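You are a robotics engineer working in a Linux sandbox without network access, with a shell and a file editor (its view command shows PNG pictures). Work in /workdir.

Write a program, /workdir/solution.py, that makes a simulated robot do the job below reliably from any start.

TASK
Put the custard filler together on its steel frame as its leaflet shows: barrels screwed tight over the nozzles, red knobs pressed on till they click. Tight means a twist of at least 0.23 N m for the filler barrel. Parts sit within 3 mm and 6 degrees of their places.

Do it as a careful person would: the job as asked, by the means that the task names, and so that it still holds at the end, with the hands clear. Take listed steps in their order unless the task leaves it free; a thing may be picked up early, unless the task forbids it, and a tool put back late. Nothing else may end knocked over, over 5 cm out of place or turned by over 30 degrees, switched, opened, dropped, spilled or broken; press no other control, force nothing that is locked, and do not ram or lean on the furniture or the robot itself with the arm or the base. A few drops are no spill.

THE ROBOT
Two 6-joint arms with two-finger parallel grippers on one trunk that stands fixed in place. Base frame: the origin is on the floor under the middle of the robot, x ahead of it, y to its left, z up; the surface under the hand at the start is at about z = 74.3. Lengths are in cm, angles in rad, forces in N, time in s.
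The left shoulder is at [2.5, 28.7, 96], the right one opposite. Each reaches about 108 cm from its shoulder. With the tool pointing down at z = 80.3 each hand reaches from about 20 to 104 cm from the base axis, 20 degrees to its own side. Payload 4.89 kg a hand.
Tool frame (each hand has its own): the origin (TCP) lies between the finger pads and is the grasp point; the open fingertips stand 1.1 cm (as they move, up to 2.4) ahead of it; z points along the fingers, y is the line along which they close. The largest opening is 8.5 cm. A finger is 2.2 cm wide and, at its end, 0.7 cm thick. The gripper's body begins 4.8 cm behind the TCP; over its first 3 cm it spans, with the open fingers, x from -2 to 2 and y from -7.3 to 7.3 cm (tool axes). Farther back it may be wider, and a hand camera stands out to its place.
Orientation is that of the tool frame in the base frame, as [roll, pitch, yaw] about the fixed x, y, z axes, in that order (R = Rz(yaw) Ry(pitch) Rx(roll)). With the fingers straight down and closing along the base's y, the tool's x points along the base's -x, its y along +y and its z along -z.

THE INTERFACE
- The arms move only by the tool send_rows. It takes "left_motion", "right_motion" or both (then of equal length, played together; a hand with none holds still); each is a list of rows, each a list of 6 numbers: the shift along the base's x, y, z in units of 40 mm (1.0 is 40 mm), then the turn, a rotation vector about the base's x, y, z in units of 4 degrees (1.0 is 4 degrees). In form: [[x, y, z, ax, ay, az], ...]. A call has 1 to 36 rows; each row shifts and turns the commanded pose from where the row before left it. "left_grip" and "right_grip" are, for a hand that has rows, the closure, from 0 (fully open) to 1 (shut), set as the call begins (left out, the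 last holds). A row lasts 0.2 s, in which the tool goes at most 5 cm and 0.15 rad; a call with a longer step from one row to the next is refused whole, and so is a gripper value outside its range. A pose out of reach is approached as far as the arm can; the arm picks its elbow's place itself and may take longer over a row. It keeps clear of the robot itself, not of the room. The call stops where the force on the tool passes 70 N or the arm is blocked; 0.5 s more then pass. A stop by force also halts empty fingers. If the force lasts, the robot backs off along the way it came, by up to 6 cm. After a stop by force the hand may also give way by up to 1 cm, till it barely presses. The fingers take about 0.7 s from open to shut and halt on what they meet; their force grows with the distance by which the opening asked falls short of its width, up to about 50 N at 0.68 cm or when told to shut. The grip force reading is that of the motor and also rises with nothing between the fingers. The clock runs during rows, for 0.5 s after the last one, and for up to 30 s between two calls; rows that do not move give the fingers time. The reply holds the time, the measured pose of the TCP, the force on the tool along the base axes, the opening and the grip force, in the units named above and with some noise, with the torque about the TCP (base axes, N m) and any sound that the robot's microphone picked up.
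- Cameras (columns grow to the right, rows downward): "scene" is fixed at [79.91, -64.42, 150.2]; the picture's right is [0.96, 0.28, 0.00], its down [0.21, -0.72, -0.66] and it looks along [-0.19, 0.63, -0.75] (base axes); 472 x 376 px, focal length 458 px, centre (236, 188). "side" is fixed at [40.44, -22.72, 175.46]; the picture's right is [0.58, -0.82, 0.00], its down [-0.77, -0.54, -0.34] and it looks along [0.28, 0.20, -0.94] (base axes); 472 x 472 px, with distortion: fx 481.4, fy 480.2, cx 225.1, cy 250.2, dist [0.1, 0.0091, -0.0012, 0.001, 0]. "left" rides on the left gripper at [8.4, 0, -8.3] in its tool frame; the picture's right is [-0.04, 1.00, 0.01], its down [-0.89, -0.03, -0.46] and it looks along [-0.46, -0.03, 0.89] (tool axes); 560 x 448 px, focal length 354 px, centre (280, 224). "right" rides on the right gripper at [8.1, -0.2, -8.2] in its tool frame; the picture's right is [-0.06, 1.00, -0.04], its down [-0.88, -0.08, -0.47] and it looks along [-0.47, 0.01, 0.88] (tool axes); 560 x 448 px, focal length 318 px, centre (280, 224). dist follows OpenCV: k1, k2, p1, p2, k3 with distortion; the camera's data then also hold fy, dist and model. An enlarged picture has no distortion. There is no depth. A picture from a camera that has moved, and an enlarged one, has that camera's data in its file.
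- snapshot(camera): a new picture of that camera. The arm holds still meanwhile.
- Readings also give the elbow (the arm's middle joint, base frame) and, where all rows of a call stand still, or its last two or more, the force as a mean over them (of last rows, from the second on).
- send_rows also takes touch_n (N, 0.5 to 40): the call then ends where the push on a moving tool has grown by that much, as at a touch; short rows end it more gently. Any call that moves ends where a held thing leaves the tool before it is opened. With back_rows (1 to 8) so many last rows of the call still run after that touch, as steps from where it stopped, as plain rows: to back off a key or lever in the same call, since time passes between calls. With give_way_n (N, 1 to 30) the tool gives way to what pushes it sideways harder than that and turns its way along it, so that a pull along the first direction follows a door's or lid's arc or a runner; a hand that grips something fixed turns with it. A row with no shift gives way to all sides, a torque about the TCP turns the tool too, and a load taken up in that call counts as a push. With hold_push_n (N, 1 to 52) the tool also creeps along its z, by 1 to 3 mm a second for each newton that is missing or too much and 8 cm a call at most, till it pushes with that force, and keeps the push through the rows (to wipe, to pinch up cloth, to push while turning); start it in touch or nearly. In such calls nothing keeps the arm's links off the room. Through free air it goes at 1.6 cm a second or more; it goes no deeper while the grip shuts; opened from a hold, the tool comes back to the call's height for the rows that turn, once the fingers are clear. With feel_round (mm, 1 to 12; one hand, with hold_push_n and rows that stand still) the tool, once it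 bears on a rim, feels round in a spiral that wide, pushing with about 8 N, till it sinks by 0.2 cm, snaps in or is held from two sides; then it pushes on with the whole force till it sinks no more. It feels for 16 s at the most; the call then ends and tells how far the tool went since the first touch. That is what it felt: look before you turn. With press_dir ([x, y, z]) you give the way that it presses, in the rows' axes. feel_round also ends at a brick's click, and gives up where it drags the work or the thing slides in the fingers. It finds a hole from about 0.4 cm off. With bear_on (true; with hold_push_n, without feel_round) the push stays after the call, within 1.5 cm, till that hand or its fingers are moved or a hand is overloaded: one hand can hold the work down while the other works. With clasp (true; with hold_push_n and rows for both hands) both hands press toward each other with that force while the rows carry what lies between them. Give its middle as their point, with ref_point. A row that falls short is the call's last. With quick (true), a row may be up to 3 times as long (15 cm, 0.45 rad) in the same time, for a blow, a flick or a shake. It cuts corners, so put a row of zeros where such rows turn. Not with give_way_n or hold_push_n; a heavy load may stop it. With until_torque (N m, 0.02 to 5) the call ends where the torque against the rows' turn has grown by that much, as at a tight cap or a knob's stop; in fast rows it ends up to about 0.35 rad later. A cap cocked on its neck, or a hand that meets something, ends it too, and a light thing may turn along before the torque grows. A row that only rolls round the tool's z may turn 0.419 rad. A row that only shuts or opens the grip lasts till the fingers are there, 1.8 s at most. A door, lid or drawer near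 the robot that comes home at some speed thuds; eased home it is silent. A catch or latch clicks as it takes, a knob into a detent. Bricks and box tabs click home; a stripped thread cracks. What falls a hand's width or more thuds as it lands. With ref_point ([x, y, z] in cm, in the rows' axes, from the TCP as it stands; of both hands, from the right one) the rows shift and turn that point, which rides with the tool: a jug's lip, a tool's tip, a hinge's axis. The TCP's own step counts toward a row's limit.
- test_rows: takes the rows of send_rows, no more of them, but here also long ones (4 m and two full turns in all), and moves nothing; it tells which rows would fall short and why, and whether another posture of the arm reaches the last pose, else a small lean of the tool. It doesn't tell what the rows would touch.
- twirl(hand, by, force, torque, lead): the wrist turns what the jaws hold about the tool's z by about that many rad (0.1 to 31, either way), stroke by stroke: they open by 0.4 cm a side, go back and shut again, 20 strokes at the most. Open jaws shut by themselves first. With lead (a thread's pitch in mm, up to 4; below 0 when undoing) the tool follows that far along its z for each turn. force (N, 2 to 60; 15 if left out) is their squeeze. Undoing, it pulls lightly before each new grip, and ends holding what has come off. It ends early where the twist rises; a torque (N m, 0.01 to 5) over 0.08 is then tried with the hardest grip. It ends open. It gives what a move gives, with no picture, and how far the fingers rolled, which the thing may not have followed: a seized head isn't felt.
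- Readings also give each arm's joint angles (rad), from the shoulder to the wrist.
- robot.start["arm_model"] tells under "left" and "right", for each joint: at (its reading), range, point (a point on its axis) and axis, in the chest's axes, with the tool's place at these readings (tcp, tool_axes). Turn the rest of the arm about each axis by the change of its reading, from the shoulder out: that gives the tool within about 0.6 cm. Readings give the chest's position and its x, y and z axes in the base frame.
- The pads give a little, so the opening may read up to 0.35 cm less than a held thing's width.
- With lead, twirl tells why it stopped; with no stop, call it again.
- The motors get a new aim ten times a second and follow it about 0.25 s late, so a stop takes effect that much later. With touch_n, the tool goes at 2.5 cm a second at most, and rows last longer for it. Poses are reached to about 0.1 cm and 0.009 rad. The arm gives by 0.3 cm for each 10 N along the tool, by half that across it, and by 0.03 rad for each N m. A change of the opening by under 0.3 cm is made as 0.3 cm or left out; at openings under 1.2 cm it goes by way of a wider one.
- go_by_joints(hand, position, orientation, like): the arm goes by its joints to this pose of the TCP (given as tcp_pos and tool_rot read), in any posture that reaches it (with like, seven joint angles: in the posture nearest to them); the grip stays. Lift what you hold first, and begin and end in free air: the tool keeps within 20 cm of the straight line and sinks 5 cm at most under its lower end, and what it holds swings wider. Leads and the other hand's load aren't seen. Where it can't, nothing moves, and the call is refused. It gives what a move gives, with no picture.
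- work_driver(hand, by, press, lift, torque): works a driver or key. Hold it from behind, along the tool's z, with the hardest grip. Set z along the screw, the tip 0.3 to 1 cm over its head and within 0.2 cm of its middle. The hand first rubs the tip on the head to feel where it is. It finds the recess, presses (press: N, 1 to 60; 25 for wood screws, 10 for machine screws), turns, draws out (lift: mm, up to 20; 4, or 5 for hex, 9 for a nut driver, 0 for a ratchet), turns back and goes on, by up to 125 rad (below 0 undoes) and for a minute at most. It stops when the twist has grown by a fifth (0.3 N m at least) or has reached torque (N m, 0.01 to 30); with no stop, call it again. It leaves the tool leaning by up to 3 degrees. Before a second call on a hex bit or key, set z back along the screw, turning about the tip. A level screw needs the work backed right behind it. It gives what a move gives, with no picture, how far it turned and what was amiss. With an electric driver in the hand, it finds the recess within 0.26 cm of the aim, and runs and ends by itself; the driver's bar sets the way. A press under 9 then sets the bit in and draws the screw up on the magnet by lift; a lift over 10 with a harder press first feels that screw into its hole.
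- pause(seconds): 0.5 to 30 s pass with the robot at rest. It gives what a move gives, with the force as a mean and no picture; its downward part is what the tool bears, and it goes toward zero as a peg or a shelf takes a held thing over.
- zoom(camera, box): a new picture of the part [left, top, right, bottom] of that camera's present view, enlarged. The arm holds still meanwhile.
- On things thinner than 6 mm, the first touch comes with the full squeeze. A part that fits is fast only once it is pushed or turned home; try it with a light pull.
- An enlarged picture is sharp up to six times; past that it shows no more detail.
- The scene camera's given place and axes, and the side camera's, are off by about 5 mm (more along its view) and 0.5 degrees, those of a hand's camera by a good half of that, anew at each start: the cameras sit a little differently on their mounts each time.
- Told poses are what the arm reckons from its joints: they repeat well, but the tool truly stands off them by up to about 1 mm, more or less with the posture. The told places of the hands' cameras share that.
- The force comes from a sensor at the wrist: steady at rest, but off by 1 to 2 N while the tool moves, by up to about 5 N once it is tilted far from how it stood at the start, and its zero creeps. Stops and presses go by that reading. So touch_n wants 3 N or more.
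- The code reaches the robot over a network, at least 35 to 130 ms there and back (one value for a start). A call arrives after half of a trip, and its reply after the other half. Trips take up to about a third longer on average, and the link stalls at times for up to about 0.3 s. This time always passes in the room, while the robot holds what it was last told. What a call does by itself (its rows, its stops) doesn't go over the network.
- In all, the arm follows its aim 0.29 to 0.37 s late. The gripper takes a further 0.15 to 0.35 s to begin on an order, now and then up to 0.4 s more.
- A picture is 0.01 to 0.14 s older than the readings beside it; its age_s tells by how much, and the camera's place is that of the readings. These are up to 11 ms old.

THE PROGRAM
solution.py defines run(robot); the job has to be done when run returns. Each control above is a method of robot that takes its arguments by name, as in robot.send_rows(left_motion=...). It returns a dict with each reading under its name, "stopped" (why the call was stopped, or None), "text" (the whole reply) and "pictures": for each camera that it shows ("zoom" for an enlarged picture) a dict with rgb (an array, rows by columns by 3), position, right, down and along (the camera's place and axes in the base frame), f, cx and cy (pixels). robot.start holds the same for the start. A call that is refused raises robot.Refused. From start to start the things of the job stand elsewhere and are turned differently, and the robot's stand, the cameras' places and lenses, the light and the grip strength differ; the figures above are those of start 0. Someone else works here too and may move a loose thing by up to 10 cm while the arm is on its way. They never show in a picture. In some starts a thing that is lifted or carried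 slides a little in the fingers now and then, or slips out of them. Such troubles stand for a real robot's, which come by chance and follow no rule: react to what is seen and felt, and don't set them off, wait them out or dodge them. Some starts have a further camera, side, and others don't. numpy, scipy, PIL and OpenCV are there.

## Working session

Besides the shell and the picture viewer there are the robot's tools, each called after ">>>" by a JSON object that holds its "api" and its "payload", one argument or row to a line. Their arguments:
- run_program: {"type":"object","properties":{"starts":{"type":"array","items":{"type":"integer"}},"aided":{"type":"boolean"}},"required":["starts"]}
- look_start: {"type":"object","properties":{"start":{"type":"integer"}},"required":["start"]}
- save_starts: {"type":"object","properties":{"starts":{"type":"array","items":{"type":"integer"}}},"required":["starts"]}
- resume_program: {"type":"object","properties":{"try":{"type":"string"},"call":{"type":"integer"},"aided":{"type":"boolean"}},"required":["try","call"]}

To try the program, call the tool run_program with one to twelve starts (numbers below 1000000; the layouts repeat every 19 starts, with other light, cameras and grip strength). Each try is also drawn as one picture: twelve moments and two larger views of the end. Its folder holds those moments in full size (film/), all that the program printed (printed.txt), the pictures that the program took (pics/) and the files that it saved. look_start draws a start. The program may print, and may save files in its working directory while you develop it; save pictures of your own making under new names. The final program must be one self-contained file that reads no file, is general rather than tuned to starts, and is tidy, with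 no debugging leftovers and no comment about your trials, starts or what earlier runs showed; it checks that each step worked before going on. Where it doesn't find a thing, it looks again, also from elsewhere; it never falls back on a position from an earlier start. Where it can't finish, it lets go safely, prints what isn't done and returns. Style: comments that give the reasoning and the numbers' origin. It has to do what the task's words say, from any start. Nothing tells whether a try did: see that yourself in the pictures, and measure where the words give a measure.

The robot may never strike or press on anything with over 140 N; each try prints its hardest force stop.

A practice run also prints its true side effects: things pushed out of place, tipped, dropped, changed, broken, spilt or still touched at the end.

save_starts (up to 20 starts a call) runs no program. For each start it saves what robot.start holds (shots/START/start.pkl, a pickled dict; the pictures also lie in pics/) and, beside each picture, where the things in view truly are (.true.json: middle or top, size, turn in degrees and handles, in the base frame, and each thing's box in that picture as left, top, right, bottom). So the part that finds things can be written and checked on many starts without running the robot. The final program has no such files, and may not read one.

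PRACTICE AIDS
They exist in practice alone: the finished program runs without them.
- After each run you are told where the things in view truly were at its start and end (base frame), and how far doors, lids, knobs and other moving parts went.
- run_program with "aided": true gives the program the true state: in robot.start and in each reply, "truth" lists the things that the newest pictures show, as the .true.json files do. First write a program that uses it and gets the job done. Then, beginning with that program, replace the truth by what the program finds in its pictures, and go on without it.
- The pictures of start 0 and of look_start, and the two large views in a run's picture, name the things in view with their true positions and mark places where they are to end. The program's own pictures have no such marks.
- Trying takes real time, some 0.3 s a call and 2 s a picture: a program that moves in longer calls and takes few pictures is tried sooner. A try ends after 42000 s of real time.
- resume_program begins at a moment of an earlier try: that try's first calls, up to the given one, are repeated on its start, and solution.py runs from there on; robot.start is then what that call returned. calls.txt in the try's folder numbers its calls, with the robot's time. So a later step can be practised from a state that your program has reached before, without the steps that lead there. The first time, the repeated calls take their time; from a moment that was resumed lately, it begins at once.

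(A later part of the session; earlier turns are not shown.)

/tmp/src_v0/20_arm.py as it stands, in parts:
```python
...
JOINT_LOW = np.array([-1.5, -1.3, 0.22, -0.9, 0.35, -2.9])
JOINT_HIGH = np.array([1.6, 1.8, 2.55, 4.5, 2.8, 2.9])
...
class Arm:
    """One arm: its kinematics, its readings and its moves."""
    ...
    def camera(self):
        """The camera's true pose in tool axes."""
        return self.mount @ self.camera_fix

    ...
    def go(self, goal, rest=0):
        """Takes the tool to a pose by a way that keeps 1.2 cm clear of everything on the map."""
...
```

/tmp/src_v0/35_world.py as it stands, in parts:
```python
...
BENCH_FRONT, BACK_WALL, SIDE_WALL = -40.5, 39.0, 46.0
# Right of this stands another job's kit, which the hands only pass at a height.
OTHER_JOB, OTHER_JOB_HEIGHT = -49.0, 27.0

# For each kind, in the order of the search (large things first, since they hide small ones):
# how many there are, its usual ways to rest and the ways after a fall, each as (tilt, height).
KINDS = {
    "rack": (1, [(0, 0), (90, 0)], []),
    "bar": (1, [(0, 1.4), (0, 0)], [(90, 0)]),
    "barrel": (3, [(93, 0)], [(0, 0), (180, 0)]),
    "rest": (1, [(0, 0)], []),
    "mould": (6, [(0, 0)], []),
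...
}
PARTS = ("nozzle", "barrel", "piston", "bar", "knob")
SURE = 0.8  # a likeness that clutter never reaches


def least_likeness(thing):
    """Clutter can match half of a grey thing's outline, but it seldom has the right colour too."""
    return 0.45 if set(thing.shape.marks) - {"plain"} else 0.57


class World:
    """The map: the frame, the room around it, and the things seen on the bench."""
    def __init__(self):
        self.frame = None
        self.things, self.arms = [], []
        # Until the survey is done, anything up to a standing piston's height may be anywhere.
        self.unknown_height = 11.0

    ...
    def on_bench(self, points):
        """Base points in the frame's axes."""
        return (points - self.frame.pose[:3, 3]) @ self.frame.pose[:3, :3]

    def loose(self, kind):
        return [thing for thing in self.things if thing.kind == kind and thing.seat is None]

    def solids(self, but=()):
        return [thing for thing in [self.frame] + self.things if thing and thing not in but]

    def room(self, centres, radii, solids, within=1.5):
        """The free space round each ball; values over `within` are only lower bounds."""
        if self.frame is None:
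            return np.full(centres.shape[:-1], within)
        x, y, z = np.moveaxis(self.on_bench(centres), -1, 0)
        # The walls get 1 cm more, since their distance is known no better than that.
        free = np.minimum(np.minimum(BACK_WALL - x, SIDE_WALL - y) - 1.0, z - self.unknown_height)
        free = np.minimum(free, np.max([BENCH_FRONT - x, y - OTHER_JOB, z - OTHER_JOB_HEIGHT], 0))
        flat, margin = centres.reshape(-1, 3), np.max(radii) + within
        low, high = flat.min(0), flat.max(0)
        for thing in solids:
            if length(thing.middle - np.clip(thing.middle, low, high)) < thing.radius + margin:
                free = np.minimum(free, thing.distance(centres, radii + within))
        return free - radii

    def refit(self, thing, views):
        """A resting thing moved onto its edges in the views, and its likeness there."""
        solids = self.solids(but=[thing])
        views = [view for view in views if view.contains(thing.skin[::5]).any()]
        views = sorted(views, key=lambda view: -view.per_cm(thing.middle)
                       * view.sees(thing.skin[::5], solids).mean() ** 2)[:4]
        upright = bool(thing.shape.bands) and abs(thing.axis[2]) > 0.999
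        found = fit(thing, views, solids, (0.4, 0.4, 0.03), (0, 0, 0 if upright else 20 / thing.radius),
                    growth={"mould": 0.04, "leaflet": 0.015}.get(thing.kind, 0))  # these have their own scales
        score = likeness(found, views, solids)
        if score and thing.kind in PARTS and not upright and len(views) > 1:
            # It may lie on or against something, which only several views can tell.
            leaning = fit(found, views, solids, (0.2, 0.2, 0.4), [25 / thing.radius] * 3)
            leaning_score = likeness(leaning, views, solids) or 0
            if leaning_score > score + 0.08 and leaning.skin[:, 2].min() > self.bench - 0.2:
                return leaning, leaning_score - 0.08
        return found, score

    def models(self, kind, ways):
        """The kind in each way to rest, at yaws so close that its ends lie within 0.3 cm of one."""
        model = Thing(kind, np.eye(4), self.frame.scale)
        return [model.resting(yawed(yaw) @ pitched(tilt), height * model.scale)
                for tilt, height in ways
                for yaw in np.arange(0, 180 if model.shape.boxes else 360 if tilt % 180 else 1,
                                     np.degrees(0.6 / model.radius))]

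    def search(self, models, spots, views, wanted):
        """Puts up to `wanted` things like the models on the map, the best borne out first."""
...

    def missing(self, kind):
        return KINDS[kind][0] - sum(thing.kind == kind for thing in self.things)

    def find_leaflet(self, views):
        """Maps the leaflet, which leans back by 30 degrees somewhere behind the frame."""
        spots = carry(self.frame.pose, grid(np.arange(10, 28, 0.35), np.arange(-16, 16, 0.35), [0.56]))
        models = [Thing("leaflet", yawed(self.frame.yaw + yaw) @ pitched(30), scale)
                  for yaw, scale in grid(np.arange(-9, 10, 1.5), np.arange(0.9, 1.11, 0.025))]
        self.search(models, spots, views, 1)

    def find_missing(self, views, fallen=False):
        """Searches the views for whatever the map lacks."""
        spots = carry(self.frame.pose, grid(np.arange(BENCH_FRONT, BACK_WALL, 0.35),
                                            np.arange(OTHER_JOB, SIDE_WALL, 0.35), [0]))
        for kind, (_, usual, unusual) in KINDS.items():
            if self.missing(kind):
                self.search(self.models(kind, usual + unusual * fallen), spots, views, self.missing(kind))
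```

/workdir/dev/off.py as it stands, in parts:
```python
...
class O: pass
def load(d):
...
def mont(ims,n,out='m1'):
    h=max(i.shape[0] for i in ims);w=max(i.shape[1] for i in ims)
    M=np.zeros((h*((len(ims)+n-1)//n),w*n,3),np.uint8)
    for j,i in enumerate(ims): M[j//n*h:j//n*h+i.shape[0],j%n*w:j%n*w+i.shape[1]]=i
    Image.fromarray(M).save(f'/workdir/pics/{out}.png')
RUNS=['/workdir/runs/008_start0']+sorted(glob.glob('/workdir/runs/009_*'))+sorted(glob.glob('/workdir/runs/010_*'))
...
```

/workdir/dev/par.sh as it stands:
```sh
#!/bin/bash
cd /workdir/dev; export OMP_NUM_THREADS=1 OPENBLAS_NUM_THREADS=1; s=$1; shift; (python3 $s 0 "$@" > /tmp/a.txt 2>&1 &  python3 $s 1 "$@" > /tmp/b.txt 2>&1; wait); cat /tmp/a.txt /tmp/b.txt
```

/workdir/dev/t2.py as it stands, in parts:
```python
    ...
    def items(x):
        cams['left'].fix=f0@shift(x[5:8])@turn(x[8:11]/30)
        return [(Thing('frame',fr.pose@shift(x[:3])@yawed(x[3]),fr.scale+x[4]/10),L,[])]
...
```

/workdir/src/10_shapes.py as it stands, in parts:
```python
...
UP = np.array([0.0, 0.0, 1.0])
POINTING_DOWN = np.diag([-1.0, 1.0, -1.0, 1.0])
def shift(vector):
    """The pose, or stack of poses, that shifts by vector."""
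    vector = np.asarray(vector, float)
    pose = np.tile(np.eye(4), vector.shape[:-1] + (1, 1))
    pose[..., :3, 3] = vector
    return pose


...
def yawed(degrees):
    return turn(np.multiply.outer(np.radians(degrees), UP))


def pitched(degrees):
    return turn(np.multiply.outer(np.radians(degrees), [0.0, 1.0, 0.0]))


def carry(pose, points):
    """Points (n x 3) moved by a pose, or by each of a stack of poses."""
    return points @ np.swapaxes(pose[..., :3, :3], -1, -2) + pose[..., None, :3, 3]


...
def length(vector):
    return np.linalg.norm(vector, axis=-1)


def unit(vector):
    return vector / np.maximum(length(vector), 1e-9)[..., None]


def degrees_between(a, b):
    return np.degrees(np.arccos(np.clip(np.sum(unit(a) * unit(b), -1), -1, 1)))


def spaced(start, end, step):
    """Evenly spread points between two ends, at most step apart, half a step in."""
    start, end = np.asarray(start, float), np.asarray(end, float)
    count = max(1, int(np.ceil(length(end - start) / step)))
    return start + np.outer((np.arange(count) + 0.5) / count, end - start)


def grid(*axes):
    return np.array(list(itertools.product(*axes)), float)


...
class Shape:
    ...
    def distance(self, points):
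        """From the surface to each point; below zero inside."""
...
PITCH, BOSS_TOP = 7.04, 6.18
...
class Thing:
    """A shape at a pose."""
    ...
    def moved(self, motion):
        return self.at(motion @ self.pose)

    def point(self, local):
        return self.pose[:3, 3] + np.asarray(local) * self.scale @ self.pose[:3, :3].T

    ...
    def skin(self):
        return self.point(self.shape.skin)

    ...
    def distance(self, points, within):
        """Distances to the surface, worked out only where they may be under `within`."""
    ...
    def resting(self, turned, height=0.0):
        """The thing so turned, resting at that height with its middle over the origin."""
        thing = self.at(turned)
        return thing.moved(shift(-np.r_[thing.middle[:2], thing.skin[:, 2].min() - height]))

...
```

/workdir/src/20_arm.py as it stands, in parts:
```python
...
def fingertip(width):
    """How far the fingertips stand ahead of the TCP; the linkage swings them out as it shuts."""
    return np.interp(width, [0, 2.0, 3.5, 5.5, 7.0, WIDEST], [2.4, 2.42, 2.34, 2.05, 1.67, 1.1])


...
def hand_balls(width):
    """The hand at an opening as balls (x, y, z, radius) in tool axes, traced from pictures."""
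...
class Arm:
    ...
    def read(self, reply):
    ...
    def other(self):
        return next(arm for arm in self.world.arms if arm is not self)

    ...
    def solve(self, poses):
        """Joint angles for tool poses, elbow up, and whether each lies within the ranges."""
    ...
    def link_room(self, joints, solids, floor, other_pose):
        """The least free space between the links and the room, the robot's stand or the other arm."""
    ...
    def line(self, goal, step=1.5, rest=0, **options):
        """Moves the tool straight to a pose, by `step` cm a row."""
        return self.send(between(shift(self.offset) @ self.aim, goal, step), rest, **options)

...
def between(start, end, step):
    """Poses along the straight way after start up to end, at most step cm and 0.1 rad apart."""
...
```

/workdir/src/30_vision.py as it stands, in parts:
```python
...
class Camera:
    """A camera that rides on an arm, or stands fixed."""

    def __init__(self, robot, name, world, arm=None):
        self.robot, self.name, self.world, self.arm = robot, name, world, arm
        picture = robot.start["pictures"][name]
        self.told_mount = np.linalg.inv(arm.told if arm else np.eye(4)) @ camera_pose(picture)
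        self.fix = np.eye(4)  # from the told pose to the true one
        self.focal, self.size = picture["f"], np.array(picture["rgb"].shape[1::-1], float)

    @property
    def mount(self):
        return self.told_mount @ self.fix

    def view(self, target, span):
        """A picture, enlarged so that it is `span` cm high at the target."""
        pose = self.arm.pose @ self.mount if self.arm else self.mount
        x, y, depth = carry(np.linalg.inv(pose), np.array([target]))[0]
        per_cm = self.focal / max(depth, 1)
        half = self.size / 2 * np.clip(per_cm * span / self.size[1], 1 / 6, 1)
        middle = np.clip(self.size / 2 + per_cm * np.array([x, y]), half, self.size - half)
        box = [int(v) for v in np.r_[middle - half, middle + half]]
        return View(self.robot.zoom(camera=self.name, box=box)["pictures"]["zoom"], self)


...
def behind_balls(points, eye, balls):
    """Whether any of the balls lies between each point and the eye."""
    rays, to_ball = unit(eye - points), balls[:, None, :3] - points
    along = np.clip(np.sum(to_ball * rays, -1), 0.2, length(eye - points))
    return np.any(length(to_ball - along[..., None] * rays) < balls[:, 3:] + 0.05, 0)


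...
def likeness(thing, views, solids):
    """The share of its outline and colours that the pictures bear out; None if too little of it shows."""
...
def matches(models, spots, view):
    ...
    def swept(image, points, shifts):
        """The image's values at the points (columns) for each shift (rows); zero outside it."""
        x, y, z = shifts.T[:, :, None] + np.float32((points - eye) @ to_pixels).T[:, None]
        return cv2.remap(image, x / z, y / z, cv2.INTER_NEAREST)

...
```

```bash
cd /workdir && cat > dev/ed.py <<'E'
def sub(path, old, new):
    path='/workdir/src/'+path if '/' not in path else path
    s=open(path).read()
    assert s.count(old)==1, (path, s.count(old), old)
    open(path,'w').write(s.replace(old,new))
def cut(path, start, end, new):
    """replace from start marker up to (not including) end marker (None = to the end)"""
    path='/workdir/src/'+path if '/' not in path else path
    s=open(path).read()
    assert s.count(start)==1, (path, s.count(start), start)
    a=s.index(start); b=len(s) if end is None else s.index(end,a+1)
    open(path,'w').write(s[:a]+new+s[b:])
E
cd dev && python3 - <<'E'
from ed import *
sub('30_vision.py','''        return cv2.remap(image, x / z, y / z, cv2.INTER_NEAREST)''','''        z = np.maximum(z, np.float32(0.01))
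        return cv2.remap(image, x / z, y / z, cv2.INTER_NEAREST)''')
sub('35_world.py','''OTHER_JOB, OTHER_JOB_HEIGHT = -49.0, 27.0
''','''OTHER_JOB, OTHER_JOB_HEIGHT = -49.0, 27.0
# Loose things may be moved unseen, so the arms travel above the tallest, a standing piston.
TALLEST = 10.2
''')
sub('35_world.py','''PARTS = ("nozzle", "barrel", "piston", "bar", "knob")
SURE = 0.8  # a likeness that clutter never reaches
''','''
# The parts in the leaflet's order. The heights are those of a part's foot over the bench, and
# follow from the shapes: where it may first meet what it goes on, where it comes to rest, and
# where it is once fast. From `slide` above its rest, it is guided well enough to be let go.
Seat = collections.namedtuple("Seat", "entry rest home slide")
PARTS = {
    "nozzle": Seat(BOSS_TOP, 2.43, 2.43, 1.0),
    "barrel": Seat(6.93, 5.97, 5.28, 0.0),
    "piston": Seat(12.58, 7.34, 7.34, 1.0),
    "bar": Seat(16.62, 14.65, 14.65, 0.0),
    "knob": Seat(16.62, 15.92, 15.8, 0.3),
}
SURE = 0.8  # a likeness that clutter never reaches
GONE = 0.35  # a likeness that a thing in its mapped place never falls under
''')
cut('35_world.py','''        # Until the survey is done''','''
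    @property
    def bench''','''        self.missing = collections.Counter({kind: count for kind, (count, _, _) in KINDS.items()})
        self.last_seen = None  # where a thing last went missing
''')
cut('35_world.py','    def loose(self, kind)','    def refit(','''    def loose(self, kind):
        return [thing for thing in self.things if thing.kind == kind and not thing.seated]

    def seated(self):
        return [thing for thing in self.things if thing.seated]

    def solids(self, but=()):
        return [thing for thing in [self.frame] + self.things if thing and thing not in but]

    def empty_seats(self, kind):
        """A part of that kind as it would rest in each place that still lacks one."""
        places = [Thing(kind, self.frame.pose @ shift(np.array([0, y, PARTS[kind].rest]) * self.frame.scale),
                        self.frame.scale, seated=True) for y in ([0] if kind == "bar" else [0, -PITCH, PITCH])]
        return [place for place in places if not any(
            part.kind == kind and length(part.middle - place.middle) < 3 for part in self.seated())]

    def room(self, centres, radii, solids, floor, within=1.5):
        """The free space round each ball, down to a height over the bench; over `within`, a lower bound."""
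        if self.frame is None:
            return np.full(centres.shape[:-1], within)
        x, y, z = np.moveaxis(self.on_bench(centres), -1, 0)
        # The walls get 1 cm more, since their distance is known no better than that.
        free = np.minimum(np.minimum(BACK_WALL - x, SIDE_WALL - y) - 1.0, z - floor)
        free = np.minimum(free, np.max([BENCH_FRONT - x, y - OTHER_JOB, z - OTHER_JOB_HEIGHT], 0))
        flat, margin = centres.reshape(-1, 3), np.max(radii) + within
        low, high = flat.min(0), flat.max(0)
        for thing in solids:
            if length(thing.middle - np.clip(thing.middle, low, high)) < thing.radius + margin:
                free = np.minimum(free, thing.distance(centres, radii + within))
        return free - radii

    def lose(self, thing):
        """Notes that a thing is no longer where it was."""
        self.things = [other for other in self.things if other is not thing]
        self.missing[thing.kind] += 1
        self.last_seen = np.r_[thing.middle[:2], self.bench]

''')
cut('35_world.py','    def missing(self, kind)','    def find_leaflet','')
cut('35_world.py','    def find_missing(',None,'''    def find_missing(self, views, fallen):
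        """Searches the views for whatever the map lacks."""
        spots = carry(self.frame.pose, grid(np.arange(BENCH_FRONT, BACK_WALL, 0.35),
                                            np.arange(OTHER_JOB, SIDE_WALL, 0.35), [0]))
        for kind, (_, usual, unusual) in KINDS.items():
            known = len(self.things)
            if self.missing[kind]:
                self.search(self.models(kind, usual + unusual * fallen), spots, views, self.missing[kind])
            self.missing[kind] -= len(self.things) - known

    def strike_off(self, views):
        """Takes the loose things that the views contradict off the map, and returns them."""
        gone = []
        for thing in [thing for kind in KINDS for thing in self.loose(kind)]:
            score = likeness(thing, views, self.solids(but=[thing]))
            if score is not None and score < GONE:
                found, score = self.refit(thing, views)
                if score and score > least_likeness(found):
                    thing.pose = found.pose
                else:
                    self.lose(thing)
                    gone.append(thing)
        return gone
''')
E
cd .. && cat > src/40_plan.py <<'E'


# -------------------------------------------------------------------------------- planning

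# held: the part in tool axes; width: the part's, between the pads; opening: the fingers' around it.
Grip = collections.namedtuple("Grip", "cost held width opening")
# empty, loaded: the tool's poses from where it holds a part at the site up to travelling height.
Way = collections.namedtuple("Way", "cost site empty loaded")
Plan = collections.namedtuple("Plan", "cost arm grip pick")

# Where the pads may take a part: how far along its axis (the bar: from its middle), its width
# there, how far the fingertips reach past that place, and a cost for the less secure holds.
HOLDS = {
    "nozzle": [(4.08, 2.62, 0.55, 0), (4.08, 2.62, 0.3, 0.5), (2.7, 1.68, 0.3, 1)],
    "barrel": [(4.4, 3.71, 1.1, 0), (5.7, 3.71, 1.1, 0.4), (6.3, 3.71, 0.5, 1.5), (1.1, 4.26, 0.6, 1.5)],
    "piston": [(6.3, 1.3, 0.7, 0), (6.5, 1.3, 0.35, 0.5), (4.4, 1.3, 0.5, 1), (1.3, 3.0, 0.5, 1)],
    "knob": [(0.95, 2.22, 0.6, 0), (1.0, 2.22, 0.25, 0.6)],
    "bar": [(along, 2.62, depth, (along / 2.5) ** 2 + 0.9 - 2 * depth)
            for along in range(-4, 5) for depth in (0.45, 0.25)],
}


def grip_on(kind, scale, hold, pitch, play):
    """A hold with the fingers at `pitch` degrees to the part's axis and `play` cm beside it when open."""
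    along, width, depth, cost = hold
    place, crosswise = ([0, along, 0.56], 90) if kind == "bar" else ([0, 0, along], 0)
    pose = (shift((fingertip(width * scale) - depth) * UP) @ pitched(pitch) @ POINTING_DOWN
            @ yawed(crosswise) @ shift(-scale * np.array(place)))
    return Grip(cost + 2.5 * (0.8 - play), Thing(kind, pose, scale), width * scale, width * scale + 2 * play)


@functools.lru_cache(maxsize=None)
def grips(kind, scale):
    """All grips in which only the pads touch the part."""
    found = []
    for hold, pitch, play in itertools.product(HOLDS[kind], range(-180, 180, 9), (0.8, 0.35)):
        grip = grip_on(kind, scale, hold, pitch, play)
        balls = hand_balls(grip.width)
        if np.min(grip.held.distance(balls[:, :3], 5) - balls[:, 3]) > -0.05:
            found.append(grip)
    return found


def tool_poses(arm, grip, site):
    """The reachable tool poses that hold a part at a site, each with a cost for its awkwardness."""
    spins = np.arange(0, 360, 180 if site.kind == "bar" else 10)
    tools = site.pose @ yawed(spins) @ np.linalg.inv(grip.held.pose)
    joints, reached = arm.solve(tools)
    tilt, lean = degrees_between(tools[:, :3, 2], -UP), degrees_between(tools[:, :3, 1], UP) - 90
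    to_limit = np.minimum(joints - JOINT_LOW, JOINT_HIGH - joints).min(1)
    cost = (tilt / 45) ** 2 + (lean / 12) ** 2 + 2 * np.maximum(0.4 - to_limit, 0) + 0.05 * np.abs(joints[:, 5])
    keep = reached & (tilt < 100) & (np.abs(lean) < 32)
    return tools[keep], cost[keep]


def crowding(arm, poses, width, solids, slide):
    """A cost for how close the hand comes to things at each pose; infinite where it would touch.

    The bench, the frame and what is seated on it may be felt for over the last `slide` cm.
    Loose things get a wider berth, since a nozzle on its tip falls at the lightest touch.
    """
    balls = hand_balls(width)
    centres, radii = carry(poses, balls[:, :3]), balls[:, 3]
    firm = [thing for thing in solids if thing.seated or thing.kind == "frame"]
    loose = [thing for thing in solids if thing not in firm]
    to_firm = arm.world.room(centres + slide * UP, radii, firm, 0).min(-1)
    to_loose = arm.world.room(centres, radii, loose, -np.inf).min(-1)
    cost = (np.maximum(0.45 - to_firm, 0) / 0.4) ** 2 + (np.maximum(1.0 - to_loose, 0) / 0.4) ** 2
    return np.where((to_firm < 0.12) | (to_loose < 0.2), np.inf, cost)


def poor_sight(arm, grip, tool):
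    """A cost that is low where the two cameras see a held part from well apart."""
    eye = carry(np.linalg.inv(tool), arm.world.scene.mount[None, :3, 3])[0]
    points, middle = grip.held.skin[::9], grip.held.middle
    spread = length(np.cross(unit(eye - middle), unit(arm.camera.mount[:3, 3] - middle)))
    return 0.8 * (1 - spread + behind_balls(points, eye, hand_balls(grip.width)).mean())


def along_corners(corners):
    return np.concatenate([corners[:1]] + [between(a, b, 2.0) for a, b in zip(corners, corners[1:])])


def way_out(world, part, solids):
    """The shifts that take a part from under whatever overhangs it, so that it can go straight up."""
    def room(shifts):
        return world.room(part.skin + shifts[:, None], 0, solids, -np.inf).min()

    at_rest, options = room(np.zeros((1, 3))), []
    slides = [(0, 0, 0.6)] + list(itertools.product((0.6, 1.2, 2, 3, 4.5, 6, 8), range(0, 360, 30), (0.6, 0.12)))
    for far, bearing, rise in slides:
        first = rise * UP
        second = first + far * yawed(world.frame.yaw + bearing)[:3, 0]
        if far == 0 or room(spaced(first, second, 0.5)) > min(at_rest, 0.25) - 0.13:
            options.append((room(spaced(second + 0.3 * UP, second + 12 * UP, 0.6)), [first, second]))
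            if options[-1][0] > 0.45:
                break
    return max(options, key=lambda option: option[0])[1]


def way_to(arm, grip, site, solids, slide=0.0, shifts=()):
    """The cheapest way for the hand to get to and from a site, with the part and without; or None."""
    def raised(pose, by):
        return shift(max(by, 0.5) * UP) @ pose

    tools, costs = tool_poses(arm, grip, site)
    if not len(tools):
        return None
    world, best = arm.world, None
    least = costs + crowding(arm, tools, grip.opening, solids, slide)
    low, high = site.skin[:, 2].min() - world.bench, site.skin[:, 2].max() - world.bench
    lift = max(TALLEST + 1.4, PARTS[site.kind].entry * site.scale + 2.5 if site.seated else 0) - low
    for i, back in itertools.product(np.argsort(least), (4, 8)):
        if least[i] >= (best.cost if best else np.inf):
            break
        # The empty hand comes and goes along its fingers; their tips are up to 3 cm below the TCP.
        near = tools[i] @ shift(-back * UP)
        empty = np.array([tools[i], near, raised(near, world.bench + max(TALLEST, high) + 4.4 - near[2, 3])])
        loaded = [tools[i]] + [shift(by) @ tools[i] for by in shifts]
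        loaded = np.array(loaded + [raised(loaded[-1], lift)])
        cost = (costs[i] + 0.02 * back + site.seated * poor_sight(arm, grip, tools[i]))
        if cost >= (best.cost if best else np.inf):
            continue
        joints, reached = arm.solve(np.concatenate([along_corners(empty), along_corners(loaded)]))
        if reached.all() and arm.link_room(joints, solids, 0, arm.other.parking).min() > 0.2:
            cost += max(crowding(arm, along_corners(empty), grip.opening, solids, slide).max(),
                        crowding(arm, along_corners(loaded), grip.width, solids, slide).max())
            if cost < (best.cost if best else np.inf):
                best = Way(cost, site, empty, loaded)
    return best


def slide_of(goal):
    """From how high a part may be let go: in its seat, or 3 mm over the bench."""
    return PARTS[goal.kind].slide if goal.seated else 0.3


def way_to_any(arm, grip, goals, solids):
    ways = [way_to(arm, grip, goal, solids, slide_of(goal)) for goal in goals]
    return min(filter(None, ways), key=lambda way: way.cost, default=None)


def plan_move(world, part, goals, solids, limit=np.inf):
    """The cheapest arm and grip, at a cost under the limit, that take a part to one of the goals; or None."""
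    options = []
    for arm, grip in itertools.product(world.arms, grips(part.kind, part.scale)):
        own = grip.cost + 0.2 * arm.parked
        at_pick = np.min(tool_poses(arm, grip, part)[1], initial=np.inf)
        if own + at_pick < limit:
            at_goal = min(np.min(tool_poses(arm, grip, goal)[1], initial=np.inf) for goal in goals)
            options.append((own + at_pick + at_goal, own, at_goal, arm, grip))
    shifts, best = way_out(world, part, solids), None
    for least, own, at_goal, arm, grip in sorted(options, key=lambda option: option[0]):
        if least >= limit:
            break
        pick = way_to(arm, grip, part, solids, shifts=shifts)
        place = pick and own + pick.cost + at_goal < limit and way_to_any(arm, grip, goals, solids)
        if place and own + pick.cost + place.cost < limit:
            best = Plan(own + pick.cost + place.cost, arm, grip, pick)
            limit = best.cost - 0.3  # a smaller gain isn't worth the search
    return best


def free_places(world, part, solids):
    """The part in its steady ways to rest, at the roomiest spots of the bench that lie near it."""
    tilts = {"nozzle": (0, 77), "barrel": (0, 93), "piston": (0, 90), "knob": (0, 90), "bar": (0,)}
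    spots = carry(world.frame.pose, grid(np.arange(-30, 13, 3), np.arange(-30, 31, 3), [0]))
    places = []
    for tilt in tilts[part.kind]:
        for yaw in range(0, 360 if tilt else 180 if part.kind == "bar" else 1, 45):
            model = part.resting(yawed(world.frame.yaw + yaw) @ pitched(tilt))
            room = world.room(model.skin[::7] + spots[:, None], 0, solids, -np.inf, 9).min(1)
            merit = np.minimum(room, 9) - 0.05 * length(spots - part.middle) - 0.05 * length(spots - world.spot(-15, 0))
            for _ in range(2):
                spot = spots[np.argmax(merit)]
                places.append((merit.max() - 3 * bool(tilt), model.moved(shift(spot))))
                merit[length(spots - spot) < 18] = -np.inf
    return [place for _, place in sorted(places, key=lambda pair: -pair[0])]
E
cat > dev/t9.py <<'E'
# offline planner test on saved maps
from off import *
ST=pickle.load(open('/workdir/shots/0/start.pkl','rb'))
def setup(d):
    rows=pickle.load(open('/workdir/dev/cal/map_'+os.path.basename(d),'rb'))
    w=World(); w.frame=Thing(*rows[0]); w.things=[Thing(*x) for x in rows[1:]]
    r=O(); r.start=ST
    for n in('left','right'):
        a=Arm(r,n,w); a.told=a.parking; a.joints=a.solve(a.parking)[0]
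    w.scene=Camera(r,'scene',w)
    return w
def desc(p):
    return '-' if p is None else f"{p.arm.name[0]}{p.cost:.1f}/{degrees_between(p.pick.empty[0][:3,2],-UP):.0f}"
if __name__=='__main__':
  sel=[RUNS[int(i)] for i in sys.argv[2:]] or RUNS
  for d in sel[int(sys.argv[1])::2]:
    w=setup(d); s=d[-3:]; t=time.time()
    for kind in PARTS:
        s+=f' |{kind[:4]}'
        while w.loose(kind):
            goals=w.empty_seats(kind)
            plans=[(plan_move(w,p,goals,w.solids(but=[p])),p) for p in w.loose(kind)]
            p,part=min(plans,key=lambda x:x[0].cost if x[0] else 99)
            s+=' '+desc(p)
            g=way_to_any(p.arm,p.grip,goals,w.solids(but=[part])).site if p else goals[0]
            w.things.remove(part); w.things.append(g.moved(shift((PARTS[kind].home-PARTS[kind].rest)*UP)))
    print(s,f'{time.time()-t:.0f}s',flush=True)
E
ls shots/0; time dev/par.sh t9.py
```

```text
pics
start.pkl
rt0 |nozz l0.4/0 r0.5/0 l0.5/9 |barr r2.7/48 l7.8/32 - |pist l0.5/0 r0.5/0 r0.5/0 |bar r0.8/0 |knob l0.6/0 r0.7/0 r0.7/0 22s
rt2 |nozz l0.4/0 l0.7/9 l1.0/9 |barr l2.8/39 l2.8/48 - |pist l0.5/0 l0.5/0 l0.5/0 |bar l0.9/9 |knob l0.6/0 l0.6/0 l1.1/9 17s
rt4 |nozz l0.4/0 l0.4/0 l1.4/27 |barr l2.7/48 r2.9/48 l5.0/58 |pist l0.5/0 l0.6/9 |bar l0.8/0 |knob l0.7/0 l0.8/0 l1.6/9 17s
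rt6 |nozz l0.4/0 l1.2/27 r2.4/18 |barr l3.1/30 l3.4/21 l7.7/36 |pist l0.5/0 r0.5/0 r0.5/0 |bar r0.8/0 |knob l0.5/0 l0.6/0 r0.7/0 21s
rt8 |nozz l0.4/0 l0.5/0 l0.6/9 |barr l2.8/48 r2.8/48 - |pist r0.6/9 l0.9/18 l1.4/18 |bar l2.9/18 |knob l0.6/0 l0.6/0 r0.7/0 15s
t10 |nozz l0.4/0 l0.4/0 l0.6/9 |barr l2.7/48 r3.5/21 - |pist r0.5/0 r0.5/0 r0.9/9 |bar r0.6/0 |knob l0.6/0 l0.7/0 l0.8/0 24s
t12 |nozz r0.5/0 r0.5/0 l0.5/0 |barr l2.7/48 l4.5/23 - |pist l0.5/0 l0.5/0 l0.5/0 |bar l0.7/0 |knob l0.6/0 l0.6/0 l0.7/0 20s
t14 |nozz l0.4/0 l0.4/0 l0.4/0 |barr l3.1/30 l4.6/23 - |pist r0.5/0 l0.5/0 r0.9/9 |bar r0.8/0 |knob l0.6/0 l0.6/0 l0.6/0 22s
t16 |nozz l0.4/0 l0.4/0 l0.4/0 |barr l2.8/48 r2.9/48 l3.7/30 |pist l0.5/0 l0.5/0 l0.5/0 |bar r0.7/0 |knob l0.6/0 l0.6/0 l0.7/0 20s
t18 |nozz r0.5/0 r0.5/0 r0.5/0 |barr l2.7/48 l2.8/39 - |pist l0.5/0 l0.5/0 r0.5/0 |bar l2.6/6 |knob r0.6/0 l0.6/0 r1.7/9 17s
t23 |nozz l0.4/0 l0.4/0 l1.4/27 |barr l2.7/48 r2.9/48 l5.2/66 |pist l0.5/0 l0.5/0 l0.6/9 |bar l0.8/0 |knob l0.6/0 l0.7/0 l1.4/9 19s
rt1 |nozz l0.4/0 l0.4/0 r0.5/0 |barr l2.7/48 - - |pist l0.5/0 l0.5/0 l0.5/0 |bar l0.7/0 |knob l0.7/0 r1.1/0 l1.2/9 20s
rt3 |nozz l0.4/0 l0.6/9 l0.9/18 |barr r2.9/48 r4.9/23 - |pist l0.5/0 l0.5/0 l0.5/0 |bar - |knob l0.6/0 l0.7/0 l0.7/0 20s
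rt5 |nozz l0.7/9 r1.1/0 l1.2/9 |barr l3.0/30 l4.3/40 r8.0/29 |pist l0.4/0 l0.5/0 l0.5/9 |bar r0.7/0 |knob l0.6/0 l0.6/0 l2.6/18 27s
rt7 |nozz l0.4/0 l0.5/0 r0.5/0 |barr l2.7/48 l2.8/39 l2.9/39 |pist l0.5/0 l0.5/0 l0.5/0 |bar - |knob l0.6/0 l0.6/0 l0.6/0 16s
rt9 |nozz l0.4/0 l0.5/9 l1.1/18 |barr l4.4/32 l4.6/12 - |pist l0.5/0 l0.5/0 l0.5/0 |bar l1.5/0 |knob l0.7/0 l0.7/0 l1.5/9 23s
t11 |nozz l0.4/0 l0.4/0 l0.4/0 |barr l2.7/48 l3.8/21 l3.8/30 |pist l0.5/0 l0.5/0 l0.5/0 |bar l0.6/0 |knob l0.7/0 l0.7/0 l1.5/9 19s
t13 |nozz l0.4/0 l0.6/9 l0.8/18 |barr l3.1/48 r3.2/39 - |pist l0.5/0 l0.5/0 l0.6/9 |bar l0.8/0 |knob l0.6/0 l1.2/9 l1.7/18 21s
t15 |nozz l0.4/0 l0.4/0 r0.5/0 |barr l2.7/48 l2.8/48 - |pist l0.5/0 r0.5/0 l0.5/0 |bar r0.7/0 |knob l0.7/0 l0.7/0 l1.4/9 24s
t17 |nozz l0.4/0 l0.4/0 l0.4/0 |barr l2.7/48 l4.8/23 - |pist l0.5/0 l0.5/0 l0.5/0 |bar l0.7/0 |knob l0.7/0 l1.3/9 l2.8/18 14s
t20 |nozz l0.4/0 l0.4/0 r0.5/0 |barr l2.7/48 - - |pist l0.5/0 l0.5/0 l0.5/0 |bar l0.7/0 |knob l0.6/0 r1.0/0 l1.2/9 21s
t27 |nozz l0.4/0 l0.5/0 l0.6/9 |barr l2.8/48 r2.8/48 - |pist r0.6/9 l0.9/18 l1.3/18 |bar l3.8/9 |knob l0.6/0 l0.6/0 r0.7/0 18s
real	3m43.011s
user	7m4.359s
sys	0m9.760s
```

```bash
cd /workdir && cat > dev/t10.py <<'E'
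from t9 import *
def topmap(w,mark=(),k=4.2,label=''):
    im=np.full((int(80*k),int(92*k),3),255,np.uint8)
    def px(p): q=w.on_bench(p); return np.int32(np.c_[(46-q[:,1])*k,(39-q[:,0])*k])
    col=dict(frame=(150,150,150),leaflet=(225,225,190),barrel=(90,90,90),rack=(120,150,255),rest=(120,150,255),bar=(60,60,60),knob=(255,0,0),nozzle=(0,0,0),piston=(0,170,0),mould=(200,200,200))
    for t in sorted(w.solids(),key=lambda t:t.kind!='leaflet'):
        cv2.fillConvexPoly(im,cv2.convexHull(px(t.skin)),(255,140,0) if t in mark else col[t.kind])
        if t.kind=='barrel': cv2.fillConvexPoly(im,cv2.convexHull(px(t.point(t.shape.skin[t.shape.skin[:,2]<2.1]))),(0,0,255))
    for y in(42,-42): cv2.line(im,*map(tuple,px(np.array([[6,y,0],[44,y,0]])).tolist()),(255,0,255),2)
    cv2.putText(im,label,(5,15),0,.5,(0,0,0)); cv2.rectangle(im,(0,0),im.shape[1::-1],(0,0,0)); return im
if __name__=='__main__':
  ims=[]
  for i in (0,1,2,3,8,9,10,12,13,14,15,17):
    w=setup(RUNS[i]); bad=[]
    for n in w.loose('nozzle'): w.things.remove(n)
    for p in w.loose('barrel'):
        if not plan_move(w,p,w.empty_seats('barrel'),w.solids(but=[p])): bad.append(p); print(i,p.middle,p.axis,way_out(w,p,w.solids(but=[p]))[1])
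    ims.append(topmap(w,bad,label=str(i),k=3.6))
  mont(ims,4)
E
cd dev; python3 t10.py
```

```text
0 [92.12 12.06 76.33] [ 0.98  0.2  -0.05] [0.  0.  0.6]
1 [85.72  7.48 76.48] [ 1.   -0.03 -0.05] [0.  0.  0.6]
1 [97.29 42.43 76.5 ] [ 0.98 -0.18 -0.05] [0.  0.  0.6]
2 [83.16 57.4  75.88] [ 0.06  1.   -0.05] [0.  0.  0.6]
8 [104.82  36.81  75.47] [ 1.   -0.02 -0.05] [0.  0.  0.6]
9 [52.87 61.35 76.09] [-0.04  1.   -0.05] [0.  0.  0.6]
10 [57.74 54.03 76.93] [-0.52  0.85 -0.05] [0.  0.  0.6]
14 [71.93 45.1  77.06] [-0.4   0.92 -0.05] [0.  0.  0.6]
17 [88.28 51.85 76.88] [ 0.95  0.3  -0.05] [0.  0.  0.6]
```

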